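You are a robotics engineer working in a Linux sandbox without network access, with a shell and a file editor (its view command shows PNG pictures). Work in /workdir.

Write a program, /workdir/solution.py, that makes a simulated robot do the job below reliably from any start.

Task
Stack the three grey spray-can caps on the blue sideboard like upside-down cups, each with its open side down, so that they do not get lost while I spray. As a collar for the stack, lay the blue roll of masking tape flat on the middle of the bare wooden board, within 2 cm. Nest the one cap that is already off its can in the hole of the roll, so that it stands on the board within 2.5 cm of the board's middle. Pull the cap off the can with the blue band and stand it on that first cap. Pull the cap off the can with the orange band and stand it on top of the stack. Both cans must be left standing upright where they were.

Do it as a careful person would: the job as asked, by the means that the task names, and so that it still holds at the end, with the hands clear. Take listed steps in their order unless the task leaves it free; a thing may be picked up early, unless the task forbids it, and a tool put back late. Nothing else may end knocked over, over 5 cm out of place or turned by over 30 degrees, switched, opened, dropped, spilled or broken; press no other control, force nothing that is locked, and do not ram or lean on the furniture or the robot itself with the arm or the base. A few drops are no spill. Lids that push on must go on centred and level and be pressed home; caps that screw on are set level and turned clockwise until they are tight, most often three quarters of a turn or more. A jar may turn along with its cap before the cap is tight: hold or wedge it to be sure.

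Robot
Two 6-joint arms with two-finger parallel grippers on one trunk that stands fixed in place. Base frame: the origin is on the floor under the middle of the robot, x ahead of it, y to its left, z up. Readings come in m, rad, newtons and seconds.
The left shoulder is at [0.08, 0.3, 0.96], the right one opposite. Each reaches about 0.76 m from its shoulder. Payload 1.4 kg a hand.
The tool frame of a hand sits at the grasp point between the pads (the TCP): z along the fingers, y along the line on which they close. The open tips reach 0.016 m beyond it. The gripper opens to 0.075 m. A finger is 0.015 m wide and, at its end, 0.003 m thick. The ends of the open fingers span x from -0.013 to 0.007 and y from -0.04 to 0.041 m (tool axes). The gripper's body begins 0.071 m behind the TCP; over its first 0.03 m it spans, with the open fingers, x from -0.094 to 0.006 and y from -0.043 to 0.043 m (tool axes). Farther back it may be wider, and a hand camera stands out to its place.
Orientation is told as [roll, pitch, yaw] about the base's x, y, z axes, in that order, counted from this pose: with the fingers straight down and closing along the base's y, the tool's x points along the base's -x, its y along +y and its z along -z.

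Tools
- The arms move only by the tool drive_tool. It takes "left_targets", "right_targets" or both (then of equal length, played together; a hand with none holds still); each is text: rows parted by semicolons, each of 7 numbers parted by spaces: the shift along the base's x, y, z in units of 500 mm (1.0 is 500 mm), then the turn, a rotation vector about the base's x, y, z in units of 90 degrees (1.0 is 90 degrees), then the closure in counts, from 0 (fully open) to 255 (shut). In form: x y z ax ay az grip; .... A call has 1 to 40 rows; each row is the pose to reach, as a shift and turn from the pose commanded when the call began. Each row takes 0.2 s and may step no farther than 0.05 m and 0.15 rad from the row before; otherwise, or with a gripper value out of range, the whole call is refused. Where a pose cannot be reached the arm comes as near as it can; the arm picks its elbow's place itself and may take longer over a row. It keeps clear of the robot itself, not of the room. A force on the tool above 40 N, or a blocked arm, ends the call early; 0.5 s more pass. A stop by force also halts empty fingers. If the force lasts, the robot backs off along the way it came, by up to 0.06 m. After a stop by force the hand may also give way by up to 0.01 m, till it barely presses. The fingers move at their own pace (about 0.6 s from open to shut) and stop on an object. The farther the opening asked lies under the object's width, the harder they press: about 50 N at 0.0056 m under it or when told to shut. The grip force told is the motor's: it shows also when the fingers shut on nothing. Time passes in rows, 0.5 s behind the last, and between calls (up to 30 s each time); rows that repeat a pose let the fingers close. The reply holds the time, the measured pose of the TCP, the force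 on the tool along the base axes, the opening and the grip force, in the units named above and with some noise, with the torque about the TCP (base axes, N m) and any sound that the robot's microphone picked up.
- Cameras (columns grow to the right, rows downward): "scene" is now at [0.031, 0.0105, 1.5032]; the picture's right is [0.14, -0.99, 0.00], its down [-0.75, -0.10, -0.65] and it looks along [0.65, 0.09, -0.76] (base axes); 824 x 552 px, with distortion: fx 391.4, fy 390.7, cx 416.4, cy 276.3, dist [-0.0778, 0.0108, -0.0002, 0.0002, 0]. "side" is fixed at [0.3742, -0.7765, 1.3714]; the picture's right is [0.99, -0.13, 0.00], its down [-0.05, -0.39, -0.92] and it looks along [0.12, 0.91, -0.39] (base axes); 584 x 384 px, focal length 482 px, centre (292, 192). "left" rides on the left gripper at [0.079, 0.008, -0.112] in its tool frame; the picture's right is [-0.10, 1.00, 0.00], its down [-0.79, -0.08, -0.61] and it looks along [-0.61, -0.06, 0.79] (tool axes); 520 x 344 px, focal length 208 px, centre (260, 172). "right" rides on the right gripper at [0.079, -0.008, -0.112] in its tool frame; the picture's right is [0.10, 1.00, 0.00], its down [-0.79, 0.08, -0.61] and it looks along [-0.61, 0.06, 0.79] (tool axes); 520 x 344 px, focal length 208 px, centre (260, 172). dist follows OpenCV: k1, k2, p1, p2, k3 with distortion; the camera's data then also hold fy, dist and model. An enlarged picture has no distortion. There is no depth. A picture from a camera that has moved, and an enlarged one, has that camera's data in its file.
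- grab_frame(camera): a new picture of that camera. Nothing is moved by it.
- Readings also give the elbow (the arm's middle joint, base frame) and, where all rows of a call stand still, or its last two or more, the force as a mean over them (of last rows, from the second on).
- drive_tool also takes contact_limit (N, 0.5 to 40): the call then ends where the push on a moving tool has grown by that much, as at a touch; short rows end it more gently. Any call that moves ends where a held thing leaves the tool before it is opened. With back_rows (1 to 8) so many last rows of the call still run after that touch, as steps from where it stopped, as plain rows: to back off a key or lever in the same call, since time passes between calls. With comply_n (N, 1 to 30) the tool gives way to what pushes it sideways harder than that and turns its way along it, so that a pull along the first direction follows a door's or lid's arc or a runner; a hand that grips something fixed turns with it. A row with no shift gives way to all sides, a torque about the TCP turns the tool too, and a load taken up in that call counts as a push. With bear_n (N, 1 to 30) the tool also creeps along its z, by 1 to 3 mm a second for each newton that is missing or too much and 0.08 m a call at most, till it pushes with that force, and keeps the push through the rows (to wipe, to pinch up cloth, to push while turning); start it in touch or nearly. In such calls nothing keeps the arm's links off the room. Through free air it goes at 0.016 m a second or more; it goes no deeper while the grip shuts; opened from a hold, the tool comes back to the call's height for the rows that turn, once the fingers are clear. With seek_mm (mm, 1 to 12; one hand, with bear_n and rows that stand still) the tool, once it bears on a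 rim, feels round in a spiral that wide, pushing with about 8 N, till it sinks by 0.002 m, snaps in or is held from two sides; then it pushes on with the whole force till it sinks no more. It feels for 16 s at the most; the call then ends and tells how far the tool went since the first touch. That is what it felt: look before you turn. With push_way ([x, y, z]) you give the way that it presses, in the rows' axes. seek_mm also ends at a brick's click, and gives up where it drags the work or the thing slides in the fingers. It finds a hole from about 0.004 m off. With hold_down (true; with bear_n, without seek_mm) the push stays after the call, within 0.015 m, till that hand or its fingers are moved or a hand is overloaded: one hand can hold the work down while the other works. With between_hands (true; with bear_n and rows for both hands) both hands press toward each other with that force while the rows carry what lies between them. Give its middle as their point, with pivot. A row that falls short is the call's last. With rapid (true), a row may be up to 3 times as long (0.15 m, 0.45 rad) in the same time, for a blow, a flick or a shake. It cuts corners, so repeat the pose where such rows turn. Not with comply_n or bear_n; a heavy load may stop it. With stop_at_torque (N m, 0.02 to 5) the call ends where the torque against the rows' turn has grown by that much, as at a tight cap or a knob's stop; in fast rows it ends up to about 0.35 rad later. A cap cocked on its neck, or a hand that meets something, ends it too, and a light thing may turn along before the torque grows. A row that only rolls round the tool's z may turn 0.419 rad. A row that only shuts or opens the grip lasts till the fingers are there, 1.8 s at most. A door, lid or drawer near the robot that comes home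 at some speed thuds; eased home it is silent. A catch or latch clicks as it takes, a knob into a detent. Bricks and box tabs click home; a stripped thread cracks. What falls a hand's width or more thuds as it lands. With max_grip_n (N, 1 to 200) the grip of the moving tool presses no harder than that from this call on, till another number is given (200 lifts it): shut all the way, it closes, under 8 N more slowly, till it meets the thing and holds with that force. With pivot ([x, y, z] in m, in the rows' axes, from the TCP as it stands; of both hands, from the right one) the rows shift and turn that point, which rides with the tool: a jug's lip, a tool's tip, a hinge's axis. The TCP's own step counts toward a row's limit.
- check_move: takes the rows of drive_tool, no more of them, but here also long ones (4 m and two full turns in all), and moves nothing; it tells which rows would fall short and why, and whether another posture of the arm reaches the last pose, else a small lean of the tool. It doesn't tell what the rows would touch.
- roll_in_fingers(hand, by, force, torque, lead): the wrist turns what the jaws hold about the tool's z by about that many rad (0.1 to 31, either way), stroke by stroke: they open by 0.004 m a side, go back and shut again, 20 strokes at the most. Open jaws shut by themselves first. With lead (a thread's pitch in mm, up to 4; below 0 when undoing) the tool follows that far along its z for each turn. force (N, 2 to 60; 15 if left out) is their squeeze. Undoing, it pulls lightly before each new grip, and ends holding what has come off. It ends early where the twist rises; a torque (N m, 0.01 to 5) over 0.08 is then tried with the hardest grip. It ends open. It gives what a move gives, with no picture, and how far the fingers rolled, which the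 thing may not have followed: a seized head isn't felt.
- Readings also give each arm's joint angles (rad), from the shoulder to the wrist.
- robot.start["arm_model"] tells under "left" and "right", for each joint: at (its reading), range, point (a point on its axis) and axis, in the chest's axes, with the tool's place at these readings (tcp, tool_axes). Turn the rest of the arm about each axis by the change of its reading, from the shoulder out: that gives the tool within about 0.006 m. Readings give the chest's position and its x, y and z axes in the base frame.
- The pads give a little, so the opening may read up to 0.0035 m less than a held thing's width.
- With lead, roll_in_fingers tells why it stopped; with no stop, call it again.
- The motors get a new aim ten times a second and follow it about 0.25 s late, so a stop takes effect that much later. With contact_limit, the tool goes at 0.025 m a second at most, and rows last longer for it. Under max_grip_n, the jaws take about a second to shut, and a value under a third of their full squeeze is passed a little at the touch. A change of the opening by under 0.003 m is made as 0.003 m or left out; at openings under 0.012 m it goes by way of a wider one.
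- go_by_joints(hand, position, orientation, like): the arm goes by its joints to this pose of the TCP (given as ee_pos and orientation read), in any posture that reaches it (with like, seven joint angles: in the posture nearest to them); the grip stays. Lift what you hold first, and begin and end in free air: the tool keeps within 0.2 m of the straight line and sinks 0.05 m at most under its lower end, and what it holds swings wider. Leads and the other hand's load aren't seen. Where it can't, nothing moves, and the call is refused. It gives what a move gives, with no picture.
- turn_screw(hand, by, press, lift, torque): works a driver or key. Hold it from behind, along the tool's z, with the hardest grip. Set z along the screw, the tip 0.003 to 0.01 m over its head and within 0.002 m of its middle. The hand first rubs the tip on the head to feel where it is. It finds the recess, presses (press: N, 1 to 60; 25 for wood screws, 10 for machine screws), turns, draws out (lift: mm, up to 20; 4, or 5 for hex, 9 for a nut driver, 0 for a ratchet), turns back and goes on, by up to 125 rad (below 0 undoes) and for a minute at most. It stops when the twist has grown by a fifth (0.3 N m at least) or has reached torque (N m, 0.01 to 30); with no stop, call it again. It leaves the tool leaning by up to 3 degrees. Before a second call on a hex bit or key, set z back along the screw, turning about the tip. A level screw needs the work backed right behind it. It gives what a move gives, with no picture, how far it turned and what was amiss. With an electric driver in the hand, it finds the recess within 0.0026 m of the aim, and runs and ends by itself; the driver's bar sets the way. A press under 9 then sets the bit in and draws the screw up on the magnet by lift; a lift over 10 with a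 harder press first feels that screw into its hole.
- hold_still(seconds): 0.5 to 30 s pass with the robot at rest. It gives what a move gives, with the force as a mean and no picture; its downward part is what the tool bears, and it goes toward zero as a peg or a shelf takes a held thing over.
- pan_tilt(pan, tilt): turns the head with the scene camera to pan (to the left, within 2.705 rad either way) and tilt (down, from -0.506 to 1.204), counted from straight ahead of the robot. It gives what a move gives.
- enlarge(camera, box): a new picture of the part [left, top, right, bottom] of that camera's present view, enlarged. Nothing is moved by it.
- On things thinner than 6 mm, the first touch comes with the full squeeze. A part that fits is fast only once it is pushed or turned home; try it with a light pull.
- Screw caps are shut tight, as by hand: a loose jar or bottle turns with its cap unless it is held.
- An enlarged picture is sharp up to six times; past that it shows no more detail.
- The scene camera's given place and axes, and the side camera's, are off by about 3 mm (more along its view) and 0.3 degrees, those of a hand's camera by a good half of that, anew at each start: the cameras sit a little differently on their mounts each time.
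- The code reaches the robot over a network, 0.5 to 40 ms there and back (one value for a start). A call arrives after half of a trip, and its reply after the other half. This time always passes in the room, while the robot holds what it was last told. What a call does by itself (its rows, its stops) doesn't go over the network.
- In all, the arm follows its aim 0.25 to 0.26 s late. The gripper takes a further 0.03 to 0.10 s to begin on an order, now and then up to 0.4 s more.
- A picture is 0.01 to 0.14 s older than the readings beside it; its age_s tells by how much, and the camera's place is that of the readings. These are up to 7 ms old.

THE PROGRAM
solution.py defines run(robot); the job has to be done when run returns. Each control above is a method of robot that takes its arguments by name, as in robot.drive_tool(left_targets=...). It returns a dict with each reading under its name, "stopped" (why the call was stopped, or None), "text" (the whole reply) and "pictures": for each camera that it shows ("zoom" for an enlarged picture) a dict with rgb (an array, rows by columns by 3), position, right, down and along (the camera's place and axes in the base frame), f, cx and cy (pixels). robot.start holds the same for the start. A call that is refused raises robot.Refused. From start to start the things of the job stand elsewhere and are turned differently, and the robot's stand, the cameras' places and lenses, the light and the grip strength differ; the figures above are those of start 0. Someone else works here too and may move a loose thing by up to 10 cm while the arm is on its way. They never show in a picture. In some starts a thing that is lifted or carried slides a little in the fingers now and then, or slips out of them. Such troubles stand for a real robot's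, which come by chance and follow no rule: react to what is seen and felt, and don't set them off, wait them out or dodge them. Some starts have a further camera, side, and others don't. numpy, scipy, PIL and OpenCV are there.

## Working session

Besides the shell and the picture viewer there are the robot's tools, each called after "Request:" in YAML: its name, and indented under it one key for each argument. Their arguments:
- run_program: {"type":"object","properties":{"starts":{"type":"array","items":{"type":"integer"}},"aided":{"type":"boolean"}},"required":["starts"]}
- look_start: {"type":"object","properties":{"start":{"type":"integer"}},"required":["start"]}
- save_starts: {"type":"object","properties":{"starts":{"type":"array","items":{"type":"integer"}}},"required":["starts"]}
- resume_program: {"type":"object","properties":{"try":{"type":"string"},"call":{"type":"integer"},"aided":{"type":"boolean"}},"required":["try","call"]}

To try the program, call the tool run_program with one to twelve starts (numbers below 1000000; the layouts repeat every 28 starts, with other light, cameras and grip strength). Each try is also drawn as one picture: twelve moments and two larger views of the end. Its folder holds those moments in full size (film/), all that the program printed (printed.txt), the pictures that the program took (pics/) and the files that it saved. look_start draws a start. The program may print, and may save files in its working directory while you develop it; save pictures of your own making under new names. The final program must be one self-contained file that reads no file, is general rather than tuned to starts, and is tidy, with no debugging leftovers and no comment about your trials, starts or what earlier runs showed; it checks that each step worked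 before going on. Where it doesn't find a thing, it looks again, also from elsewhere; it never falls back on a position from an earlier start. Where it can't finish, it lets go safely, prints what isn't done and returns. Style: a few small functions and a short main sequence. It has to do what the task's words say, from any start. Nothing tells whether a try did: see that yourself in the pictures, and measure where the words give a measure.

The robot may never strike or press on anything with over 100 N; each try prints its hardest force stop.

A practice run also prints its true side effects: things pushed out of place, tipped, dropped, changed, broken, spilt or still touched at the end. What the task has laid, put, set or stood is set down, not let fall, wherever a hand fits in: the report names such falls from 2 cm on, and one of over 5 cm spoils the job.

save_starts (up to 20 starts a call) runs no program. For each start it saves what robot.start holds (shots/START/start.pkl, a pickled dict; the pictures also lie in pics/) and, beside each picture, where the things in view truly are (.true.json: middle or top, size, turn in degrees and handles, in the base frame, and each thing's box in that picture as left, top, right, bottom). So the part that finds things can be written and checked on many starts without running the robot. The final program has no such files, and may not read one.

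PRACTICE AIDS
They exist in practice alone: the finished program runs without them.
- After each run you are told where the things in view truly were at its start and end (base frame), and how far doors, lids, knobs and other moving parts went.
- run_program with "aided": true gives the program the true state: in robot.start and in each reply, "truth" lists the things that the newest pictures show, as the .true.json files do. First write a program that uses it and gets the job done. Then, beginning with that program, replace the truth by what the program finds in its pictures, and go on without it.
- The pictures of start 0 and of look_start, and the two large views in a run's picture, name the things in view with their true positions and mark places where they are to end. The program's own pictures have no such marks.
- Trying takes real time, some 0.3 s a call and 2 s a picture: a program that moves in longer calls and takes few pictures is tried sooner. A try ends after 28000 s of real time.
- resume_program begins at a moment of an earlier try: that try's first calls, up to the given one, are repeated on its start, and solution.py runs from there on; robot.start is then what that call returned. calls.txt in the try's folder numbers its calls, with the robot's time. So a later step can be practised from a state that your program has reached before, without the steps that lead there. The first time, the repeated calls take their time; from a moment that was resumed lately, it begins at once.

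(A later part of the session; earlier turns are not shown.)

Request:
run_program:
  starts: [8,9,10,11,12,13,14,15,16,17]
  aided: true

```text
start 8: the program ran to its end; ended at 595 s after 482 calls; force stops 0; side effects: none; picture: runs/025_start8/film.png
truly, at the start (base frame, m): masking tape middle [0.446, 0.061, 0.812], turned 180.0 degrees; bare sample board middle [0.683, 0.104, 0.809], turned 57.0 degrees; lid middle [0.46, -0.097, 0.826], turned 90.0 degrees; spray can middle [0.411, 0.205, 0.889], turned 178.0 degrees; lid middle [0.411, 0.205, 0.973], turned 178.0 degrees; spray can middle [0.483, -0.228, 0.889], turned 30.0 degrees; lid middle [0.483, -0.228, 0.973], turned 30.0 degrees; dial middle [0.47, 0.383, 0.848], turned to 0.0 degrees (shut 0.0, open 355.0); kitchen timer middle [0.47, 0.383, 0.817], turned 90.0 degrees; kitchen scale middle [0.66, 0.333, 0.809], turned 90.0 degrees; kitchen scale tare button middle [0.746, 0.388, 0.819], slid to -0.0 (shut 0.0, open 0.002); hand vacuum middle [0.57, -0.521, 0.876], turned 100.0 degrees; top sideboard drawer middle [0.524, -0.15, 0.63], slid to 0.0 (shut 0.0, open 0.308)
truly, at the end (base frame, m): masking tape middle [0.686, 0.104, 0.83], turned -179.0 degrees; bare sample board middle [0.683, 0.104, 0.809], turned 57.0 degrees; lid middle [0.691, 0.105, 0.844], turned 117.0 degrees; spray can middle [0.416, 0.204, 0.889], turned 180.0 degrees; lid middle [0.693, 0.104, 0.895], turned 46.0 degrees; spray can middle [0.487, -0.226, 0.889], turned 30.0 degrees; lid middle [0.695, 0.105, 0.947], turned -136.0 degrees; hand vacuum power button middle [0.556, -0.442, 0.952], slid to -0.0 (shut 0.0, open 0.002); dial middle [0.47, 0.383, 0.848], turned to 0.0 degrees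 (shut 0.0, open 355.0); kitchen timer middle [0.47, 0.383, 0.817], turned 90.0 degrees; hand vacuum middle [0.57, -0.521, 0.876], turned 100.0 degrees
truly, parts that move: dial turns from 0 (shut) to 355 (open) degrees: 0 at the start, 0 to 0 on the way, 0 at the end; kitchen scale tare button slides from 0 (shut) to 2 (open) mm: -0 at the start, -0 to -0 on the way, -0 at the end; top sideboard drawer slides from 0 (shut) to 308 (open) mm: 0 at the start, 0 to 0 on the way, 0 at the end; hand vacuum power button slides from 0 (shut) to 2 (open) mm: -0 at the start, -0 to -0 on the way, -0 at the end
#482 The caps are stacked.

start 9: the program ran to its end; ended at 327 s after 240 calls; force stops 0; side effects: spray paint/cap is still touched; picture: runs/025_start9/film.png
truly, at the start (base frame, m): masking tape middle [0.445, 0.066, 0.812], turned 94.0 degrees; bare sample board middle [0.628, -0.057, 0.809], turned -16.0 degrees; lid middle [0.46, -0.085, 0.826], turned 90.0 degrees; spray can middle [0.533, 0.206, 0.889], turned -160.0 degrees; lid middle [0.533, 0.206, 0.973], turned -160.0 degrees; spray can middle [0.449, -0.229, 0.889], turned 121.0 degrees; lid middle [0.449, -0.229, 0.973], turned 121.0 degrees; dial middle [0.47, 0.395, 0.848], turned to 0.0 degrees (shut 0.0, open 355.0); kitchen timer middle [0.47, 0.395, 0.817], turned 90.0 degrees; kitchen scale middle [0.66, 0.345, 0.809], turned 90.0 degrees; hand vacuum power button middle [0.556, -0.442, 0.952], slid to -0.0 (shut 0.0, open 0.002); hand vacuum middle [0.57, -0.521, 0.876], turned 100.0 degrees; top sideboard drawer middle [0.524, -0.15, 0.63], slid to 0.0 (shut 0.0, open 0.308)
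truly, at the end (base frame, m): masking tape middle [0.632, -0.054, 0.83], turned 107.0 degrees; bare sample board middle [0.628, -0.057, 0.809], turned -16.0 degrees; lid middle [0.633, -0.054, 0.844], turned 85.0 degrees; spray can middle [0.538, 0.206, 0.896], turned -157.0 degrees; lid middle [0.539, 0.206, 0.979], turned -157.0 degrees; spray can middle [0.449, -0.229, 0.889], turned 121.0 degrees; lid middle [0.449, -0.229, 0.973], turned 121.0 degrees; dial middle [0.47, 0.395, 0.848], turned to 0.0 degrees (shut 0.0, open 355.0); kitchen scale middle [0.66, 0.345, 0.809], turned 90.0 degrees; kitchen timer middle [0.47, 0.395, 0.817], turned 90.0 degrees; hand vacuum power button middle [0.556, -0.442, 0.952], slid to -0.0 (shut 0.0, open 0.002); kitchen scale tare button middle [0.746, 0.4, 0.819], slid to -0.0 (shut 0.0, open 0.002); hand vacuum middle [0.57, -0.521, 0.876], turned 100.0 degrees
truly, parts that move: dial turns from 0 (shut) to 355 (open) degrees: 0 at the start, 0 to 0 on the way, 0 at the end; hand vacuum power button slides from 0 (shut) to 2 (open) mm: -0 at the start, -0 to -0 on the way, -0 at the end; top sideboard drawer slides from 0 (shut) to 308 (open) mm: 0 at the start, 0 to 0 on the way, 0 at the end; kitchen scale tare button slides from 0 (shut) to 2 (open) mm: -0 at the start, -0 to -0 on the way, -0 at the end; left sideboard door turns from 0 (shut) to 108 (open) degrees: 0 at the start, 0 to 0 on the way, 0 at the end
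#39 TROUBLE the right hand does not see the thing where it was
#63 STOP stopped in row 3 (right hand): the held thing left the tool; the commanded pose is now the measured one
#63 TROUBLE stopped in row 3 (right hand): the held thing left the tool; the commanded pose is now the measured one
#209 TROUBLE the left arm did not get there
#214 TROUBLE the left arm did not get there
#222 TROUBLE the left arm did not get there
#231 TROUBLE the left arm did not get there
#238 TROUBLE the left arm did not get there
#240 TROUBLE the left arm is held up
#240 TROUBLE the left arm is held up

start 10: the program ran to its end; ended at 600 s after 474 calls; force stops 0; side effects: none; picture: runs/025_start10/film.png
truly, at the start (base frame, m): masking tape middle [0.475, 0.014, 0.812], turned -90.0 degrees; bare sample board middle [0.699, -0.035, 0.809], turned 73.0 degrees; lid middle [0.46, -0.093, 0.826], turned 90.0 degrees; spray can middle [0.417, 0.182, 0.889], turned 137.0 degrees; lid middle [0.417, 0.182, 0.973], turned 137.0 degrees; spray can middle [0.412, -0.185, 0.889], turned 65.0 degrees; lid middle [0.412, -0.185, 0.973], turned 65.0 degrees; dial middle [0.47, 0.387, 0.848], turned to 0.0 degrees (shut 0.0, open 355.0); kitchen timer middle [0.47, 0.387, 0.817], turned 90.0 degrees; kitchen scale middle [0.66, 0.337, 0.809], turned 90.0 degrees; top sideboard drawer middle [0.524, -0.25, 0.63], slid to 0.0 (shut 0.0, open 0.308); hand vacuum middle [0.57, -0.621, 0.876], turned 100.0 degrees; kitchen scale tare button middle [0.746, 0.392, 0.819], slid to -0.0 (shut 0.0, open 0.002)
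truly, at the end (base frame, m): masking tape middle [0.706, -0.034, 0.83], turned -94.0 degrees; bare sample board middle [0.699, -0.035, 0.809], turned 72.0 degrees; lid middle [0.708, -0.032, 0.844], turned 131.0 degrees; spray can middle [0.423, 0.18, 0.889], turned 138.0 degrees; lid middle [0.708, -0.029, 0.895], turned 32.0 degrees; spray can middle [0.417, -0.184, 0.889], turned 65.0 degrees; lid middle [0.411, 0.002, 0.826], turned 151.0 degrees; hand vacuum power button middle [0.556, -0.542, 0.952], slid to -0.0 (shut 0.0, open 0.002); dial middle [0.47, 0.387, 0.848], turned to 0.0 degrees (shut 0.0, open 355.0); kitchen timer middle [0.47, 0.387, 0.817], turned 90.0 degrees; hand vacuum middle [0.57, -0.621, 0.876], turned 100.0 degrees; top sideboard drawer middle [0.524, -0.25, 0.63], slid to 0.0 (shut 0.0, open 0.308); kitchen scale middle [0.66, 0.337, 0.809], turned 90.0 degrees
truly, parts that move: dial turns from 0 (shut) to 355 (open) degrees: 0 at the start, 0 to 0 on the way, 0 at the end; top sideboard drawer slides from 0 (shut) to 308 (open) mm: 0 at the start, 0 to 0 on the way, 0 at the end; kitchen scale tare button slides from 0 (shut) to 2 (open) mm: -0 at the start, -0 to -0 on the way, -0 at the end; hand vacuum power button slides from 0 (shut) to 2 (open) mm: -0 at the start, -0 to -0 on the way, -0 at the end; left sideboard door turns from 0 (shut) to 108 (open) degrees: 0 at the start, 0 to 0 on the way, 0 at the end
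#82 TROUBLE the board was not found
#156 TROUBLE the board was not found
#274 TROUBLE the board was not found
#280 TROUBLE the board was not found
#286 TROUBLE the board was not found
#292 TROUBLE the board was not found

start 11: the program ran to its end; ended at 577 s after 495 calls; force stops 0; side effects: none; picture: runs/025_start11/film.png
truly, at the start (base frame, m): masking tape middle [0.431, 0.038, 0.812], turned -172.0 degrees; bare sample board middle [0.648, 0.01, 0.809], turned 140.0 degrees; lid middle [0.41, -0.112, 0.826], turned 90.0 degrees; spray can middle [0.41, 0.246, 0.889], turned -69.0 degrees; lid middle [0.41, 0.246, 0.973], turned -69.0 degrees; spray can middle [0.547, -0.209, 0.889], turned 38.0 degrees; lid middle [0.547, -0.209, 0.973], turned 38.0 degrees; dial middle [0.42, 0.368, 0.848], turned to 0.0 degrees (shut 0.0, open 355.0); kitchen timer middle [0.42, 0.368, 0.817], turned 90.0 degrees; kitchen scale middle [0.61, 0.318, 0.809], turned 90.0 degrees; top sideboard drawer middle [0.474, -0.3, 0.63], slid to 0.0 (shut 0.0, open 0.308); hand vacuum power button middle [0.506, -0.592, 0.952], slid to -0.0 (shut 0.0, open 0.002); hand vacuum middle [0.52, -0.671, 0.876], turned 100.0 degrees
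truly, at the end (base frame, m): masking tape middle [0.652, 0.012, 0.83], turned -149.0 degrees; bare sample board middle [0.648, 0.01, 0.809], turned 140.0 degrees; lid middle [0.655, 0.009, 0.844], turned 114.0 degrees; spray can middle [0.414, 0.244, 0.889], turned -68.0 degrees; lid middle [0.653, 0.01, 0.895], turned 113.0 degrees; spray can middle [0.552, -0.209, 0.889], turned 39.0 degrees; lid middle [0.657, 0.009, 0.947], turned -180.0 degrees; dial middle [0.42, 0.368, 0.848], turned to 0.0 degrees (shut 0.0, open 355.0); kitchen timer middle [0.42, 0.368, 0.817], turned 90.0 degrees; hand vacuum power button middle [0.506, -0.592, 0.952], slid to -0.0 (shut 0.0, open 0.002); hand vacuum middle [0.52, -0.671, 0.876], turned 100.0 degrees; kitchen scale middle [0.61, 0.318, 0.809], turned 90.0 degrees
truly, parts that move: dial turns from 0 (shut) to 355 (open) degrees: 0 at the start, 0 to 0 on the way, 0 at the end; top sideboard drawer slides from 0 (shut) to 308 (open) mm: 0 at the start, 0 to 0 on the way, 0 at the end; hand vacuum power button slides from 0 (shut) to 2 (open) mm: -0 at the start, -0 to -0 on the way, -0 at the end; kitchen scale tare button slides from 0 (shut) to 2 (open) mm: -0 at the start, -0 to -0 on the way, -0 at the end; left sideboard door turns from 0 (shut) to 108 (open) degrees: 0 at the start, 0 to 0 on the way, 0 at the end
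#495 The caps are stacked.

start 12: the program ran to its end; ended at 657 s after 575 calls; force stops 0; side effects: none; picture: runs/025_start12/film.png
truly, at the start (base frame, m): masking tape middle [0.455, -0.076, 0.812], turned -37.0 degrees; bare sample board middle [0.669, -0.146, 0.809], turned -6.0 degrees; lid middle [0.46, -0.21, 0.826], turned 90.0 degrees; spray can middle [0.623, 0.053, 0.889], turned 110.0 degrees; lid middle [0.623, 0.053, 0.973], turned 110.0 degrees; spray can middle [0.549, -0.312, 0.889], turned 95.0 degrees; lid middle [0.549, -0.312, 0.973], turned 95.0 degrees; dial middle [0.47, 0.27, 0.848], turned to 0.0 degrees (shut 0.0, open 355.0); kitchen timer middle [0.47, 0.27, 0.817], turned 90.0 degrees; kitchen scale middle [0.66, 0.22, 0.809], turned 90.0 degrees; hand vacuum middle [0.57, -0.571, 0.876], turned 100.0 degrees; top sideboard drawer middle [0.524, -0.2, 0.63], slid to 0.0 (shut 0.0, open 0.308); kitchen scale tare button middle [0.746, 0.275, 0.819], slid to -0.0 (shut 0.0, open 0.002)
truly, at the end (base frame, m): masking tape middle [0.673, -0.147, 0.83], turned -46.0 degrees; bare sample board middle [0.669, -0.146, 0.809], turned -6.0 degrees; lid middle [0.678, -0.145, 0.844], turned 92.0 degrees; spray can middle [0.61, 0.055, 0.889], turned 110.0 degrees; lid middle [0.679, -0.145, 0.895], turned -34.0 degrees; spray can middle [0.553, -0.312, 0.889], turned 95.0 degrees; lid middle [0.681, -0.143, 0.947], turned -139.0 degrees; hand vacuum power button middle [0.556, -0.492, 0.952], slid to -0.0 (shut 0.0, open 0.002); dial middle [0.47, 0.27, 0.848], turned to 0.0 degrees (shut 0.0, open 355.0); kitchen timer middle [0.47, 0.27, 0.817], turned 90.0 degrees; hand vacuum middle [0.57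, -0.571, 0.876], turned 100.0 degrees
truly, parts that move: dial turns from 0 (shut) to 355 (open) degrees: 0 at the start, 0 to 0 on the way, 0 at the end; top sideboard drawer slides from 0 (shut) to 308 (open) mm: 0 at the start, 0 to 0 on the way, 0 at the end; kitchen scale tare button slides from 0 (shut) to 2 (open) mm: -0 at the start, -0 to -0 on the way, -0 at the end; hand vacuum power button slides from 0 (shut) to 2 (open) mm: -0 at the start, -0 to -0 on the way, -0 at the end
#568 TROUBLE the cap was not found
#575 The caps are stacked.

start 13: the program ran to its end; ended at 621 s after 544 calls; force stops 0; side effects: none; picture: runs/025_start13/film.png
truly, at the start (base frame, m): masking tape middle [0.463, 0.042, 0.812], turned 106.0 degrees; bare sample board middle [0.699, -0.045, 0.809], turned -71.0 degrees; lid middle [0.46, -0.076, 0.826], turned 90.0 degrees; spray can middle [0.494, 0.275, 0.889], turned 101.0 degrees; lid middle [0.494, 0.275, 0.973], turned 101.0 degrees; spray can middle [0.517, -0.191, 0.889], turned -38.0 degrees; lid middle [0.517, -0.191, 0.973], turned -38.0 degrees; dial middle [0.47, 0.404, 0.848], turned to 0.0 degrees (shut 0.0, open 355.0); kitchen timer middle [0.47, 0.404, 0.817], turned 90.0 degrees; hand vacuum middle [0.57, -0.521, 0.876], turned 100.0 degrees; top sideboard drawer middle [0.524, -0.15, 0.63], slid to 0.0 (shut 0.0, open 0.308); kitchen scale middle [0.66, 0.354, 0.809], turned 90.0 degrees
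truly, at the end (base frame, m): masking tape middle [0.702, -0.042, 0.83], turned 103.0 degrees; bare sample board middle [0.699, -0.045, 0.809], turned -71.0 degrees; lid middle [0.706, -0.038, 0.844], turned 68.0 degrees; spray can middle [0.503, 0.276, 0.889], turned 98.0 degrees; lid middle [0.707, -0.039, 0.895], turned -76.0 degrees; spray can middle [0.521, -0.189, 0.889], turned -38.0 degrees; lid middle [0.71, -0.037, 0.947], turned 51.0 degrees; hand vacuum power button middle [0.556, -0.442, 0.952], slid to -0.0 (shut 0.0, open 0.002); dial middle [0.47, 0.404, 0.848], turned to 0.0 degrees (shut 0.0, open 355.0); kitchen timer middle [0.47, 0.404, 0.817], turned 90.0 degrees; hand vacuum middle [0.57, -0.521, 0.876], turned 100.0 degrees
truly, parts that move: dial turns from 0 (shut) to 355 (open) degrees: 0 at the start, 0 to 0 on the way, 0 at the end; top sideboard drawer slides from 0 (shut) to 308 (open) mm: 0 at the start, 0 to 0 on the way, 0 at the end; hand vacuum power button slides from 0 (shut) to 2 (open) mm: -0 at the start, -0 to -0 on the way, -0 at the end; kitchen scale tare button slides from 0 (shut) to 2 (open) mm: -0 at the start, -0 to -0 on the way, -0 at the end
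#544 The caps are stacked.

start 14: the program ran to its end; ended at 1457 s after 1307 calls; force stops 0; side effects: spray paint was pushed out of place; spray paint is still touched; spray paint/cap is still touched; picture: runs/025_start14/film.png
truly, at the start (base frame, m): masking tape middle [0.45, 0.189, 0.812], turned -93.0 degrees; bare sample board middle [0.646, 0.048, 0.809], turned -88.0 degrees; lid middle [0.46, 0.046, 0.826], turned 90.0 degrees; spray can middle [0.511, 0.325, 0.889], turned -45.0 degrees; lid middle [0.511, 0.325, 0.973], turned -45.0 degrees; spray can middle [0.498, -0.071, 0.889], turned 170.0 degrees; lid middle [0.498, -0.071, 0.973], turned 170.0 degrees; hand vacuum power button middle [0.556, -0.392, 0.952], slid to -0.0 (shut 0.0, open 0.002); hand vacuum middle [0.57, -0.471, 0.876], turned 100.0 degrees; dial middle [0.47, 0.526, 0.848], turned to 0.0 degrees (shut 0.0, open 355.0); kitchen timer middle [0.47, 0.526, 0.817], turned 90.0 degrees; top sideboard drawer middle [0.524, -0.1, 0.63], slid to 0.0 (shut 0.0, open 0.308); kitchen scale middle [0.66, 0.476, 0.809], turned 90.0 degrees
truly, at the end (base frame, m): masking tape middle [0.648, 0.045, 0.83], turned -122.0 degrees; bare sample board middle [0.646, 0.048, 0.809], turned -88.0 degrees; lid middle [0.65, 0.044, 0.844], turned 99.0 degrees; spray can middle [0.455, 0.126, 0.89], turned -130.0 degrees; lid middle [0.454, 0.125, 0.973], turned -126.0 degrees; spray can middle [0.498, -0.071, 0.889], turned 170.0 degrees; lid middle [0.498, -0.071, 0.973], turned 170.0 degrees; top sideboard drawer middle [0.524, -0.1, 0.63], slid to 0.0 (shut 0.0, open 0.308); dial middle [0.47, 0.526, 0.848], turned to 0.0 degrees (shut 0.0, open 355.0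); kitchen timer middle [0.47, 0.526, 0.817], turned 90.0 degrees; kitchen scale middle [0.66, 0.476, 0.809], turned 90.0 degrees
truly, parts that move: hand vacuum power button slides from 0 (shut) to 2 (open) mm: -0 at the start, -0 to -0 on the way, -0 at the end; dial turns from 0 (shut) to 355 (open) degrees: 0 at the start, 0 to 0 on the way, 0 at the end; top sideboard drawer slides from 0 (shut) to 308 (open) mm: 0 at the start, 0 to 0 on the way, 0 at the end; kitchen scale tare button slides from 0 (shut) to 2 (open) mm: -0 at the start, -0 to -0 on the way, -0 at the end; left sideboard door turns from 0 (shut) to 108 (open) degrees: 0 at the start, 0 to 0 on the way, 0 at the end
#280 STOP stopped in row 1 (right hand): the arm was blocked; the commanded pose is now the measured one
#280 TROUBLE stopped in row 1 (right hand): the arm was blocked; the commanded pose is now the measured one
#412 STOP stopped in row 1 (right hand): the arm was blocked; the commanded pose is now the measured one
#412 TROUBLE stopped in row 1 (right hand): the arm was blocked; the commanded pose is now the measured one
#554 STOP stopped in row 1 (right hand): the arm was blocked; the commanded pose is now the measured one
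#554 TROUBLE stopped in row 1 (right hand): the arm was blocked; the commanded pose is now the measured one
#690 STOP stopped in row 1 (right hand): the arm was blocked; the commanded pose is now the measured one
#690 TROUBLE stopped in row 1 (right hand): the arm was blocked; the commanded pose is now the measured one
#805 STOP stopped in row 1 (right hand): the arm was blocked; the commanded pose is now the measured one
#805 TROUBLE stopped in row 1 (right hand): the arm was blocked; the commanded pose is now the measured one
#928 STOP stopped in row 1 (right hand): the arm was blocked; the commanded pose is now the measured one
#928 TROUBLE stopped in row 1 (right hand): the arm was blocked; the commanded pose is now the measured one
#1066 STOP stopped in row 1 (right hand): the arm was blocked; the commanded pose is now the measured one
#1066 TROUBLE stopped in row 1 (right hand): the arm was blocked; the commanded pose is now the measured one
#1180 STOP stopped in row 1 (right hand): the arm was blocked; the commanded pose is now the measured one
#1180 TROUBLE stopped in row 1 (right hand): the arm was blocked; the commanded pose is now the measured one
#1307 STOP stopped in row 1 (right hand): the arm was blocked; the commanded pose is now the measured one
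#1307 TROUBLE stopped in row 1 (right hand): the arm was blocked; the commanded pose is now the measured one

start 15: the program ran to its end; ended at 429 s after 234 calls; force stops 0; side effects: none; picture: runs/025_start15/film.png
truly, at the start (base frame, m): masking tape middle [0.48, 0.057, 0.812], turned 62.0 degrees; bare sample board middle [0.687, 0.102, 0.809], turned -92.0 degrees; lid middle [0.46, -0.065, 0.826], turned 90.0 degrees; spray can middle [0.481, 0.187, 0.889], turned 16.0 degrees; lid middle [0.481, 0.187, 0.973], turned 16.0 degrees; spray can middle [0.607, -0.122, 0.889], turned 89.0 degrees; lid middle [0.607, -0.122, 0.973], turned 89.0 degrees; dial middle [0.47, 0.415, 0.848], turned to 0.0 degrees (shut 0.0, open 355.0); kitchen timer middle [0.47, 0.415, 0.817], turned 90.0 degrees; hand vacuum power button middle [0.556, -0.442, 0.952], slid to -0.0 (shut 0.0, open 0.002); hand vacuum middle [0.57, -0.521, 0.876], turned 100.0 degrees; kitchen scale middle [0.66, 0.365, 0.809], turned 90.0 degrees; top sideboard drawer middle [0.524, -0.15, 0.63], slid to 0.0 (shut 0.0, open 0.308)
truly, at the end (base frame, m): masking tape middle [0.69, 0.102, 0.83], turned 90.0 degrees; bare sample board middle [0.687, 0.102, 0.809], turned -93.0 degrees; lid middle [0.693, 0.1, 0.844], turned 134.0 degrees; spray can middle [0.481, 0.187, 0.889], turned 16.0 degrees; lid middle [0.481, 0.187, 0.973], turned 16.0 degrees; spray can middle [0.607, -0.122, 0.889], turned 89.0 degrees; lid middle [0.607, -0.122, 0.973], turned 89.0 degrees; dial middle [0.47, 0.415, 0.848], turned to 0.0 degrees (shut 0.0, open 355.0); kitchen timer middle [0.47, 0.415, 0.817], turned 90.0 degrees; kitchen scale middle [0.66, 0.365, 0.809],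 turned 90.0 degrees; hand vacuum power button middle [0.556, -0.442, 0.952], slid to -0.0 (shut 0.0, open 0.002); hand vacuum middle [0.57, -0.521, 0.876], turned 100.0 degrees; kitchen scale tare button middle [0.746, 0.42, 0.819], slid to -0.0 (shut 0.0, open 0.002)
truly, parts that move: dial turns from 0 (shut) to 355 (open) degrees: 0 at the start, 0 to 0 on the way, 0 at the end; hand vacuum power button slides from 0 (shut) to 2 (open) mm: -0 at the start, -0 to -0 on the way, -0 at the end; top sideboard drawer slides from 0 (shut) to 308 (open) mm: 0 at the start, 0 to 0 on the way, 0 at the end; kitchen scale tare button slides from 0 (shut) to 2 (open) mm: -0 at the start, -0 to -0 on the way, -0 at the end
#154 TROUBLE the left hand does not see the thing where it was
#164 TROUBLE the left hand does not see the thing where it was
#174 TROUBLE the left hand does not see the thing where it was
#184 TROUBLE the left hand does not see the thing where it was
#194 TROUBLE the left hand does not see the thing where it was
#204 TROUBLE the left hand does not see the thing where it was
#214 TROUBLE the left hand does not see the thing where it was
#224 TROUBLE the left hand does not see the thing where it was
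#234 TROUBLE the left hand does not see the thing where it was

start 16: the program ran to its end; ended at 572 s after 514 calls; force stops 0; side effects: none; picture: runs/025_start16/film.png
truly, at the start (base frame, m): masking tape middle [0.371, 0.1, 0.812], turned 90.0 degrees; bare sample board middle [0.639, -0.023, 0.809], turned -85.0 degrees; lid middle [0.361, -0.03, 0.826], turned 90.0 degrees; spray can middle [0.389, 0.296, 0.889], turned 156.0 degrees; lid middle [0.389, 0.296, 0.973], turned 156.0 degrees; spray can middle [0.387, -0.172, 0.889], turned -43.0 degrees; lid middle [0.387, -0.172, 0.973], turned -43.0 degrees; dial middle [0.371, 0.45, 0.848], turned to 0.0 degrees (shut 0.0, open 355.0); kitchen timer middle [0.371, 0.45, 0.817], turned 90.0 degrees; kitchen scale middle [0.561, 0.4, 0.809], turned 90.0 degrees; hand vacuum middle [0.52, -0.521, 0.876], turned 100.0 degrees; kitchen scale tare button middle [0.647, 0.455, 0.819], slid to -0.0 (shut 0.0, open 0.002); top sideboard drawer middle [0.474, -0.15, 0.63], slid to 0.0 (shut 0.0, open 0.308)
truly, at the end (base frame, m): masking tape middle [0.644, -0.022, 0.83], turned 70.0 degrees; bare sample board middle [0.639, -0.023, 0.809], turned -85.0 degrees; lid middle [0.649, -0.022, 0.844], turned 109.0 degrees; spray can middle [0.393, 0.293, 0.889], turned 157.0 degrees; lid middle [0.652, -0.022, 0.895], turned -25.0 degrees; spray can middle [0.391, -0.172, 0.889], turned -43.0 degrees; lid middle [0.737, -0.067, 0.834], turned 41.0 degrees; dial middle [0.371, 0.45, 0.848], turned to 0.0 degrees (shut 0.0, open 355.0); hand vacuum power button middle [0.506, -0.442, 0.952], slid to -0.0 (shut 0.0, open 0.002); kitchen timer middle [0.371, 0.45, 0.817], turned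 90.0 degrees; hand vacuum middle [0.52, -0.521, 0.876], turned 100.0 degrees; kitchen scale middle [0.561, 0.4, 0.809], turned 90.0 degrees; kitchen scale tare button middle [0.647, 0.455, 0.819], slid to -0.0 (shut 0.0, open 0.002)
truly, parts that move: dial turns from 0 (shut) to 355 (open) degrees: 0 at the start, 0 to 0 on the way, 0 at the end; kitchen scale tare button slides from 0 (shut) to 2 (open) mm: -0 at the start, -0 to -0 on the way, -0 at the end; top sideboard drawer slides from 0 (shut) to 308 (open) mm: 0 at the start, 0 to 0 on the way, 0 at the end; hand vacuum power button slides from 0 (shut) to 2 (open) mm: -0 at the start, -0 to -0 on the way, -0 at the end; left sideboard door turns from 0 (shut) to 108 (open) degrees: 0 at the start, 0 to 0 on the way, 0 at the end
#304 TROUBLE the cap was not found
#459 TROUBLE the cap was not found
#470 TROUBLE the cap was not found
#481 TROUBLE the cap was not found
#492 TROUBLE the cap was not found
#503 TROUBLE the cap was not found
#514 TROUBLE the cap was not found

start 17: the program ran to its end; ended at 532 s after 458 calls; force stops 0; side effects: none; picture: runs/025_start17/film.png
truly, at the start (base frame, m): masking tape middle [0.438, -0.008, 0.812], turned 9.0 degrees; bare sample board middle [0.653, 0.007, 0.809], turned 170.0 degrees; lid middle [0.46, -0.124, 0.826], turned 90.0 degrees; spray can middle [0.445, 0.172, 0.889], turned -154.0 degrees; lid middle [0.445, 0.172, 0.973], turned -154.0 degrees; spray can middle [0.519, -0.261, 0.889], turned -162.0 degrees; lid middle [0.519, -0.261, 0.973], turned -162.0 degrees; dial middle [0.47, 0.356, 0.848], turned to 0.0 degrees (shut 0.0, open 355.0); kitchen timer middle [0.47, 0.356, 0.817], turned 90.0 degrees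; kitchen scale middle [0.66, 0.306, 0.809], turned 90.0 degrees; hand vacuum power button middle [0.556, -0.442, 0.952], slid to -0.0 (shut 0.0, open 0.002); hand vacuum middle [0.57, -0.521, 0.876], turned 100.0 degrees; kitchen scale tare button middle [0.746, 0.361, 0.819], slid to -0.0 (shut 0.0, open 0.002); top sideboard drawer middle [0.524, -0.15, 0.63], slid to 0.0 (shut 0.0, open 0.308)
truly, at the end (base frame, m): masking tape middle [0.655, 0.007, 0.83], turned 15.0 degrees; bare sample board middle [0.653, 0.007, 0.809], turned 170.0 degrees; lid middle [0.659, 0.006, 0.844], turned 89.0 degrees; spray can middle [0.451, 0.17, 0.889], turned -154.0 degrees; lid middle [0.662, 0.006, 0.895], turned 38.0 degrees; spray can middle [0.502, -0.266, 0.889], turned -162.0 degrees; lid middle [0.663, 0.003, 0.947], turned -39.0 degrees; hand vacuum power button middle [0.556, -0.442, 0.952], slid to -0.0 (shut 0.0, open 0.002); dial middle [0.47, 0.356, 0.848], turned to 0.0 degrees (shut 0.0, open 355.0); kitchen timer middle [0.47, 0.356, 0.817], turned 90.0 degrees; hand vacuum middle [0.57, -0.521, 0.876], turned 100.0 degrees
truly, parts that move: dial turns from 0 (shut) to 355 (open) degrees: 0 at the start, 0 to 0 on the way, 0 at the end; hand vacuum power button slides from 0 (shut) to 2 (open) mm: -0 at the start, -0 to -0 on the way, -0 at the end; kitchen scale tare button slides from 0 (shut) to 2 (open) mm: -0 at the start, -0 to -0 on the way, -0 at the end; top sideboard drawer slides from 0 (shut) to 308 (open) mm: 0 at the start, 0 to 0 on the way, 0 at the end
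#458 The caps are stacked.
```

```bash
cd /workdir && cat > lg.sh <<'EOF'
#!/bin/bash
# lg.sh run from to [grep -v pattern]
awk -v a=$2 -v b=$3 '{n=substr($1,2)+0} n>=a && n<=b' runs/$1/log.txt | grep -v TRUTH | grep -vE "${4:-zzzz}" | cut -c1-${5:-170}
EOF
chmod +x lg.sh; grep SURVEY runs/025_start9/log.txt | cut -c1-200| head -3; ./lg.sh 025_start9 60 66 scene; ./lg.sh 025_start9 200 240 'scene|park' | head -70
```

```text
#11 6s SURVEY board [ 0.6289 -0.0553] tape [0.4456 0.0677 0.8   ] stack [] loose [array([ 0.46  , -0.0838,  0.8   ])] {'orange': (array([ 0.448 , -0.2289]), True), 'blue': (array([0.5352, 0.208 ]), Tr
#37 69s SURVEY board [ 0.6289 -0.0553] tape [0.4456 0.0677 0.8   ] stack [] loose [array([ 0.46  , -0.0838,  0.8   ])] {'orange': (array([ 0.448 , -0.2288]), True), 'blue': (array([0.5351, 0.2079]), T
#48 92s SURVEY board [ 0.6273 -0.0554] tape [0.5027 0.0827 0.8   ] stack [] loose [array([ 0.4589, -0.0838,  0.8   ])] {'orange': (array([ 0.4471, -0.2285]), True), 'blue': (array([0.5336, 0.2072]), T
#60 114s     T ('maskin', [0.507, 0.082, 0.813], 0)
#60 114s   grip r (0, 30) -> 0.019 28.6
#61 114s   fit TAPE hand [0.5068 0.0839 0.8001] d [4.2 1.2 0.1] tilt 0.1 q 0.97
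#62 116s     T ('maskin', [0.499, 0.073, 0.818], 4)
#63 118s     T ('maskin', [0.505, 0.084, 0.812], 0)
#63 118s STOP stopped in row 3 (right hand): the held thing left the tool; the commanded pose is now the measured one
#63 118s TROUBLE stopped in row 3 (right hand): the held thing left the tool; the commanded pose is now the measured one
#63 118s > let_go right
#64 118s   grip r (0.042,) -> 0.0423 0.2
#65 121s > park left
#65 121s > park right
#65 121s   route r [ 0.3  -0.42  1.08] [-27.  60.] n 28 cost 0.0 0.0 0.0 cpu 1.3
#200 267s   settle l [0.537 0.209 0.91 ] yt [-11.  82.] calls 4 miss [ 0.5 -0.5  0.4] lead [-3.  2. -6.] slack 40
#201 267s   fit CAN hand [0.5368 0.2099 0.8022] d [-0.   1.2  2.2] tilt 0.0 q 0.89
#202 269s     T ('spray ', [0.533, 0.205, 0.889], 0) ('lid', [0.533, 0.205, 0.973], 0)
#202 269s   grip l (0, 200) -> 0.0647 50.0
#203 269s   fit CAN hand [0.5363 0.209  0.8028] d [-0.5  0.3  2.8] tilt 0.5 q 0.89
#203 269s > carry_can left blue
#204 270s     T ('spray ', [0.525, 0.206, 0.891], 3) ('lid', [0.529, 0.206, 0.974], 3)
#205 271s     T ('spray ', [0.524, 0.206, 0.891], 3) ('lid', [0.528, 0.205, 0.974], 3)
#206 272s     T ('spray ', [0.532, 0.205, 0.899], 2) ('lid', [0.535, 0.204, 0.982], 2)
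#207 273s     T ('spray ', [0.535, 0.204, 0.907], 0) ('lid', [0.535, 0.204, 0.991], 0)
#207 273s   settle l [0.537 0.208 0.93 ] yt [-11.  82.] calls 4 miss [ 2.8 -1.2 -1.5] lead [10.  1. 47.] slack 49
#208 273s   fit CAN hand [0.539  0.2074 0.8233] d [ 1.1 -0.7  2.8] tilt 0.7 q 0.91
#208 273s   route l [0.446 0.039 0.936] [-80.  82.] n 16 cost 0.1 0.1 0.0 cpu 1.4
#209 282s     T ('spray ', [0.451, 0.039, 0.889], 0) ('lid', [0.452, 0.039, 0.973], 0)
#209 282s TROUBLE the left arm did not get there
#209 282s > return_can left blue
#209 282s > carry_can left blue
#210 283s     T ('spray ', [0.445, 0.041, 0.891], 3) ('lid', [0.45, 0.039, 0.975], 3)
#211 284s     T ('spray ', [0.447, 0.038, 0.906], 2) ('lid', [0.45, 0.037, 0.989], 2)
#212 285s     T ('spray ', [0.45, 0.037, 0.911], 0) ('lid', [0.451, 0.036, 0.995], 0)
#212 285s   settle l [0.454 0.03  1.002] yt [-79.  91.] calls 3 miss [ 0.5 -0.7  1.4] lead [ 1.  1. 31.] slack 39
#213 285s   fit CAN hand [0.4518 0.0378 0.8952] d [-3.2 23.9 -1.3] tilt 8.1 q 0.77
#213 285s   route l [0.547 0.207 0.936] [-11.  90.] n 18 cost 0.0 0.2 0.2 cpu 1.3
#214 294s     T ('spray ', [0.544, 0.196, 0.892], 5) ('lid', [0.537, 0.193, 0.975], 5)
#214 294s TROUBLE the left arm did not get there
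#214 294s > return_can left blue
#214 294s > carry_can left blue
#215 295s     T ('spray ', [0.538, 0.204, 0.891], 4) ('lid', [0.534, 0.2, 0.975], 4)
#216 296s     T ('spray ', [0.536, 0.205, 0.891], 4) ('lid', [0.535, 0.201, 0.975], 4)
#217 297s     T ('spray ', [0.54, 0.203, 0.896], 4) ('lid', [0.539, 0.197, 0.979], 4)
#218 298s     T ('spray ', [0.545, 0.201, 0.905], 4) ('lid', [0.541, 0.197, 0.988], 4)
#219 299s     T ('spray ', [0.549, 0.199, 0.914], 6) ('lid', [0.542, 0.195, 0.997], 6)
#220 300s     T ('spray ', [0.546, 0.198, 0.914], 5) ('lid', [0.539, 0.195, 0.997], 5)
#220 300s   settle l [0.55  0.196 1.004] yt [-13.  95.] calls 6 miss [ 0.5 -1.5  3.1] lead [-1.  3. 46.] slack 38
#221 300s   fit CAN hand [0.5523 0.2003 0.8983] d [ 0.6 -0.3  0. ] tilt 0.3 q 0.83
#221 300s   route l [0.546 0.207 0.936] [-11.  90.] n 5 cost 0.0 0.2 0.2 cpu 1.3
#222 303s     T ('spray ', [0.545, 0.203, 0.892], 5) ('lid', [0.538, 0.204, 0.975], 5)
#222 303s TROUBLE the left arm did not get there
#222 303s > return_can left blue
#222 303s > carry_can left blue
#223 304s     T ('spray ', [0.538, 0.205, 0.89], 2) ('lid', [0.535, 0.205, 0.974], 2)
#224 306s     T ('spray ', [0.538, 0.205, 0.889], 0) ('lid', [0.538, 0.205, 0.973], 0)
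#225 307s     T ('spray ', [0.546, 0.206, 0.904], 3) ('lid', [0.541, 0.207, 0.988], 3)
#226 308s     T ('spray ', [0.548, 0.204, 0.916], 5) ('lid', [0.541, 0.206, 1.0], 5)
#227 308s     T ('spray ', [0.547, 0.205, 0.916], 5) ('lid', [0.539, 0.206, 0.999], 5)
#228 309s     T ('spray ', [0.546, 0.205, 0.916], 5)
#229 310s     T ('spray ', [0.543, 0.206, 0.911], 5) ('lid', [0.536, 0.207, 0.994], 5)
#229 310s   settle l [0.551 0.207 1.005] yt [-11.  97.] calls 7 miss [-2.3  0.9 -0.8] lead [-1.  2. 40.] slack 28
#230 310s   fit CAN hand [0.5493 0.208  0.8941] d [-4.4 -0.1 -0.9] tilt 2.0 q 0.85
#230 310s   route l [0.547 0.207 0.936] [-11.  92.] n 5 cost 0.2 0.5 0.5 cpu 1.5
#231 314s     T ('spray ', [0.545, 0.205, 0.891], 4) ('lid', [0.54, 0.206, 0.975], 4)
#231 314s TROUBLE the left arm did not get there
#231 314s > return_can left blue
#231 314s > carry_can left blue
#232 315s     T ('spray ', [0.539, 0.206, 0.89], 1) ('lid', [0.537, 0.207, 0.973], 1)
#233 316s     T ('spray ', [0.536, 0.207, 0.89], 1)
#234 317s     T ('spray ', [0.546, 0.205, 0.902], 1) ('lid', [0.544, 0.205, 0.986], 1)
#235 318s     T ('spray ', [0.551, 0.203, 0.915], 4) ('lid', [0.545, 0.204, 0.999], 4)
#236 319s     T ('spray ', [0.545, 0.202, 0.912], 4) ('lid', [0.54, 0.204, 0.995], 4)
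#236 319s   settle l [0.553 0.206 1.004] yt [-11. 100.] calls 5 miss [ 0.1 -0.6  1.2] lead [-4.  3. 48.] slack 18
#237 319s   fit CAN hand [0.5522 0.2059 0.8958] d [-7.2  1.2 -0.9] tilt 3.4 q 0.80
#237 319s   route l [0.548 0.207 0.936] [-11.  95.] n 10 cost 0.6 8.8 8.8 cpu 1.6
#238 325s     T ('lid', [0.54, 0.207, 0.975], 4)
#238 325s SHORT left hand out of reach, approached as far as the arm can: row 20 (row 20: joint 4 at its end (1 is at the shoulder); short by 0.009 m and 0.017 rad)
#238 325s TROUBLE the left arm did not get there
#238 325s > return_can left blue
#238 325s > carry_can left blue
#239 326s     T ('spray ', [0.539, 0.207, 0.89], 1) ('lid', [0.538, 0.207, 0.973], 1)
#240 327s     T ('spray ', [0.538, 0.206, 0.896], 1) ('lid', [0.539, 0.206, 0.979], 1)
#240 327s TROUBLE the left arm is held up
```

```bash
cd /workdir && ./lg.sh 025_start16 415 459 'scene|park' | tail -48; echo; ./lg.sh 025_start16 296 304 'park' 200
```

```text
#415 502s     T ('lid', [0.652, -0.023, 0.969], 1)
#416 502s     T ('lid', [0.652, -0.022, 0.969], 1)
#416 502s   settle l [ 0.643 -0.011  0.976] yt [-28.  60.] calls 2 miss [ 1.  -0.4  2.8] lead [ 1.  2. -7.] slack 20
#417 502s   fit held hand [ 0.6461 -0.0125  0.9454] d [0.1 0.1 0.2] tilt 0.0 q 0.83
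#418 502s   fit pile hand [ 0.6439 -0.0116  0.8716] d [-1.   0.6  2.4] tilt 1.2 q 0.95
#419 504s     T ('lid', [0.648, -0.022, 0.844], 0) ('lid', [0.651, -0.021, 0.895], 0) ('lid', [0.652, -0.019, 0.946], 0)
#420 504s     T ('lid', [0.647, -0.017, 0.949], 0)
#421 505s     T ('lid', [0.647, -0.017, 0.954], 1)
#422 506s     T ('lid', [0.65, -0.019, 0.962], 2)
#423 507s     T ('lid', [0.649, -0.019, 0.961], 2)
#425 508s     T ('lid', [0.649, -0.019, 0.96], 2)
#426 509s     T ('lid', [0.648, -0.018, 0.959], 1)
#427 510s     T ('lid', [0.65, -0.018, 0.96], 2)
#428 510s     T ('lid', [0.65, -0.018, 0.959], 1)
#430 512s     T ('lid', [0.649, -0.018, 0.954], 1)
#430 512s   settle l [ 0.643 -0.011  0.966] yt [-28.  60.] calls 12 miss [-0.8 -0.8 -3.9] lead [ 1.  1. -2.] slack 29
#431 512s   fit held hand [ 0.6435 -0.0126  0.9284] d [-0.4  0.4 -0.1] tilt 0.4 q 0.81
#432 512s   fit pile hand [ 0.6467 -0.0159  0.8695] d [ 1.8 -3.7  0.3] tilt 0.9 q 0.91
#433 513s     T ('lid', [0.653, -0.021, 0.962], 2)
#434 514s     T ('lid', [0.653, -0.022, 0.959], 1)
#434 514s   settle l [ 0.643 -0.011  0.966] yt [-28.  60.] calls 2 miss [-0.2 -0.5  0.6] lead [ 1. -0. -5.] slack 23
#435 514s   fit held hand [ 0.6446 -0.013   0.9332] d [-0.1 -0.2  0.2] tilt 0.4 q 0.83
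#436 514s   fit pile hand [ 0.645  -0.0118  0.8689] d [ 0.1  0.4 -0.3] tilt 0.8 q 0.97
#437 515s     T ('lid', [0.653, -0.022, 0.957], 1)
#438 516s     T ('lid', [0.654, -0.022, 0.957], 1)
#439 516s     T ('lid', [0.654, -0.022, 0.952], 1)
#440 517s     T ('lid', [0.653, -0.021, 0.951], 1)
#441 518s     T ('lid', [0.654, -0.022, 0.947], 1)
#442 519s     T ('lid', [0.65, -0.022, 0.843], 0) ('lid', [0.653, -0.022, 0.894], 0) ('lid', [0.658, -0.022, 0.946], 2)
#445 521s     T ('lid', [0.658, -0.022, 0.947], 2)
#445 521s   down l calls 9 miss [ 4.  -1.3  0.2] lead [ -3.   2. -10.] F [-8.6, 2.9, -1.5]
#445 521s > let_go left
#446 522s     T ('lid', [0.65, -0.022, 0.844], 0) ('lid', [0.656, -0.021, 0.895], 5) ('lid', [0.665, -0.022, 0.946], 5)
#446 522s   grip l (0.075,) -> 0.075 0.0
#447 525s     T ('maskin', [0.644, -0.022, 0.83], 0) ('lid', [0.649, -0.022, 0.844], 0) ('lid', [0.652, -0.022, 0.895], 0) ('lid', [0.737, -0.067, 0.834], 94)
#447 525s   route l [0.3  0.42 1.08] [27. 60.] n 25 cost 0.3 0.3 0.0 cpu 1.5
#459 533s TROUBLE the cap was not found

#296 368s   fit BOARD scene [ 0.6405 -0.0155  0.7932] d [10.5  4.5 -6.8] tilt 0.0 q 0.68
#297 368s   fit TAPE scene [ 0.6434 -0.0142  0.8135] d [ 8.4  0.8 -4.5] tilt 0.0 q 0.92
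#298 368s   fit CAP scene [ 0.6457 -0.0125  0.9205] d [6.4 1.6 0.1] tilt 0.0 q 0.25
#298 368s   fit CAP scene [ 0.6464 -0.0128  0.8667] d [ 7.1  1.2 -2.5] tilt 0.0 q 0.64
#298 368s   fit CAP scene [ 0.6374 -0.0145  0.818 ] d [-1.9 -0.5 -0. ] tilt 0.0 q 0.33
#299 368s   fit CAN_BODY scene [ 0.3954 -0.1682  0.8001] d [10.4 -3.2  0.1] tilt 0.0 q 0.89
#299 368s   fit CAP scene [ 0.3898 -0.1656  0.9404] d [-5.6  2.6 -7. ] tilt 0.0 q 0.90
#300 368s   fit CAN_BODY scene [0.4    0.3037 0.8001] d [10.   8.7  0.1] tilt 0.0 q 0.94
#300 368s   fit CAP scene [0.3819 0.2865 0.947 ] d [-18.3 -17.2  -0.4] tilt 0.0 q 0.28
#301 368s   fit CAP scene [ 0.5573 -0.5419  0.7998] d [ 7.3  8.1 -0.2] tilt 0.0 q 0.22
#302 368s   fit CAP scene [ 0.7634 -0.0177  0.8   ] d [-1.6 -2.7 -0. ] tilt 0.0 q 0.16
#303 368s   fit CAP scene [ 0.5234 -0.5267  0.8001] d [ -6.6 -11.7   0.1] tilt 0.0 q 0.16
#304 368s   fit CAP scene [0.7716 0.3819 0.8001] d [11.6 -3.1  0.1] tilt 0.0 q 0.11
#304 368s TROUBLE the cap was not found
```

```bash
cd /workdir && ./lg.sh 025_start14 215 281 'scene|park| T ' | (head -32; echo ...; tail -8); ./lg.sh 025_start14 230 281 'scene|park| d ' | grep ' T ' | (head -4; tail -3); ./lg.sh 025_start15 150 155 'scene|park'; ls runs/025_start15/fits/154*; ls runs/025_start10/fits/{079,271,277}*
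```

```text
#217 254s   settle l [0.452 0.121 0.932] yt [-80.  81.] calls 3 miss [ 0.7 -0.6 -0.2] lead [ 5. -0. 14.] slack 23
#227 262s   down l calls 10 miss [ 0.4 -1.  -0.4] lead [ 2. -0. -1.] F [-0.6, 0.6, 1.7]
#227 262s > shut_on right
#227 262s   route r [0.44  0.046 0.998] [80. 60.] n 29 cost 0.0 0.0 0.0 cpu 1.3
#229 270s   fit CAN_TOP hand [0.4518 0.1229 0.7989] d [-0.9  5.  -1.1] tilt 0.0 q 0.89
#229 270s   corr r [ 1. -2. -5.] [-0.  0.  0.]
#231 272s   settle r [0.446 0.08  0.986] yt [80. 60.] calls 2 miss [0.2 1.2 0.3] lead [ 2.  2. -2.] slack 82
#232 272s   fit CAN_TOP hand [0.4516 0.1114 0.8011] d [-1.1 -6.5  1.1] tilt 0.0 q 0.77
#236 275s   settle r [0.446 0.08  0.986] yt [80. 60.] calls 4 miss [ 0.5 -0.6  0.5] lead [-0. -2.  8.] slack 81
#237 275s   fit CAN_TOP hand [0.4546 0.116  0.8021] d [ 1.8 -1.9  2.1] tilt 0.0 q 0.79
#248 284s   settle r [0.446 0.08  0.986] yt [80. 60.] calls 11 miss [ 0.6 -1.1 -0.4] lead [-1.  0. -4.] slack 81
#249 284s   fit CAN_TOP hand [0.4531 0.1174 0.7982] d [ 0.4 -0.5 -1.8] tilt 0.0 q 0.84
#251 286s   settle r [0.452 0.115 0.983] yt [80. 60.] calls 2 miss [ 1.   0.6 -0.5] lead [ 0.  2. -3.] slack 81
#252 286s   fit CAN_TOP hand [0.4509 0.1264 0.8004] d [-1.9  8.5  0.4] tilt 0.0 q 0.78
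#253 287s   settle r [0.452 0.115 0.983] yt [80. 60.] calls 1 miss [ 0.1 -0.8  0.4] lead [ 0.  2. -4.] slack 78
#254 287s   fit CAN_TOP hand [0.4522 0.118  0.7981] d [-0.5  0.1 -1.9] tilt 0.0 q 0.76
#255 289s   grip r (0, 200) -> 0.0649 59.0
#255 289s > pull_apart left right
#256 289s     d l [0.4518 0.1202 0.9195] yt [-80.8  81.6] lead [ 2.  0. -3.] [-0.  -0.9 -0.2] F [-2.4, 1.7, 4.1] 0.0649
#256 289s     d r [0.453  0.114  0.9859] yt [79.9 59.5] lead [-0.  2.  1.] [-0.2  0.6 -0.1] F [-5.7, -3.3, -2.7] 0.0649
#257 290s     d l [0.4509 0.1201 0.9194] yt [-81.2  82. ] lead [ 3.  1. -6.] [ 0.4 -1.1  0.3] F [-2.0, 0.7, 3.2] 0.0649
#257 290s     d r [0.4526 0.1129 0.9862] yt [79.5 58.8] lead [0. 3. 6.] [0.5 0.3 0.3] F [-7.3, -5.3, -4.7] 0.0649
#258 291s     d l [0.4508 0.1193 0.9191] yt [-81.4  82.2] lead [ 4.  2. -9.] [ 0.9 -1.3  0.9] F [-3.5, 2.6, 6.2] 0.0649
#258 291s     d r [0.4527 0.1131 0.9865] yt [79.4 58.4] lead [ 0.  4. 11.] [1.3 0.1 0.6] F [-4.5, -2.7, -4.6] 0.0649
#259 292s     d l [0.4512 0.12   0.919 ] yt [-81.4  82.4] lead [  4.   2. -12.] [ 1.4 -1.5  1.2] F [-0.5, 0.9, 6.1] 0.0649
#259 292s     d r [0.4543 0.1127 0.9868] yt [79.4 58.1] lead [-1.  5. 15.] [ 2.1 -0.3  0.8] F [-8.4, -5.3, -6.5] 0.0649
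#260 292s     d l [0.4514 0.12   0.9187] yt [-81.2  82.4] lead [  4.   2. -14.] [ 1.7 -1.6  1.5] F [-0.6, 0.6, 7.1] 0.0649
#260 292s     d r [0.4538 0.1131 0.9873] yt [79.4 58.1] lead [-1.  5. 20.] [ 2.9 -0.5  1. ] F [0.8, 0.7, -4.3] 0.0649
#261 293s     d l [0.4513 0.1195 0.9185] yt [-81.3  82.4] lead [  5.   3. -17.] [ 2.1 -1.7  1.9] F [-2.5, -0.1, 7.0] 0.0649
#261 293s     d r [0.4538 0.1131 0.9873] yt [79.4 58.1] lead [-2.  5. 25.] [ 3.6 -0.8  1.2] F [-2.7, -1.1, -4.8] 0.0649
#262 294s     d l [0.4517 0.1198 0.9182] yt [-81.1  82.3] lead [  5.   3. -20.] [ 2.5 -1.8  2. ] F [0.5, 0.5, 7.9] 0.0649
#262 294s     d r [0.4545 0.1127 0.988 ] yt [79.3 58.3] lead [-3.  6. 29.] [ 4.2 -1.   1.6] F [5.2, 4.2, -1.4] 0.0649
...
#279 306s     d l [0.4529 0.1186 0.9144] yt [-81.3  82.6] lead [  3.  17. -67.] [8.9 2.2 7.3] F [-2.5, 1.9, 23.6] 0.0649
#279 306s     d r [0.4542 0.1126 0.9917] yt [79.3 58.2] lead [-11.  20. 110.] [14.2 -5.6  4.9] F [-7.8, -4.8, -19.7] 0.0649
#280 308s STOP stopped in row 1 (right hand): the arm was blocked; the commanded pose is now the measured one
#280 308s     d l [0.4506 0.1177 0.9189] yt [-82.1  83.2] lead [0. 0. 0.] [0. 0. 0.] F [0.3, -0.6, 1.0] 0.0649
#280 308s     d r [0.4533 0.1109 0.9863] yt [79.3 57.2] lead [0. 0. 0.] [0. 0. 0.] F [-0.6, -0.6, -1.4] 0.0649
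#280 308s TROUBLE stopped in row 1 (right hand): the arm was blocked; the commanded pose is now the measured one
#280 308s > let_go right
#281 308s   grip r (0.075,) -> 0.0751 0.1
#257 290s     T ('spray ', [0.452, 0.125, 0.89], 0) ('lid', [0.452, 0.126, 0.973], 0)
#258 291s     T ('spray ', [0.452, 0.125, 0.89], 1) ('lid', [0.452, 0.126, 0.973], 1)
#259 292s     T ('spray ', [0.453, 0.125, 0.89], 1)
#263 294s     T ('spray ', [0.453, 0.125, 0.89], 0)
#152 189s SURVEY board [0.6826 0.0987] tape [0.6853 0.0987 0.818 ] stack [array([0.6875, 0.0966, 0.818 ])] loose [] {'orange': (array([ 0.603 , -0.1239]), True), 'blue': 
#152 189s > uncap blue
#152 189s > plan_pull left right
#152 189s > shut_on left
#152 189s   route l [0.43  0.242 0.93 ] [-51.  82.] n 21 cost 0.0 0.0 0.0 cpu 1.9
#154 210s   fit CAN hand [0.4737 0.1821 0.8075] d [-3.8 -1.6  7.5] tilt 0.0 q 0.45
#154 210s TROUBLE the left hand does not see the thing where it was
#154 210s   route l [0.3  0.42 1.08] [27. 60.] n 21 cost 0.0 0.0 0.0 cpu 1.5
runs/025_start15/fits/154_078.jpg
runs/025_start10/fits/079_040.jpg
runs/025_start10/fits/271_096.jpg
runs/025_start10/fits/277_100.jpg
```

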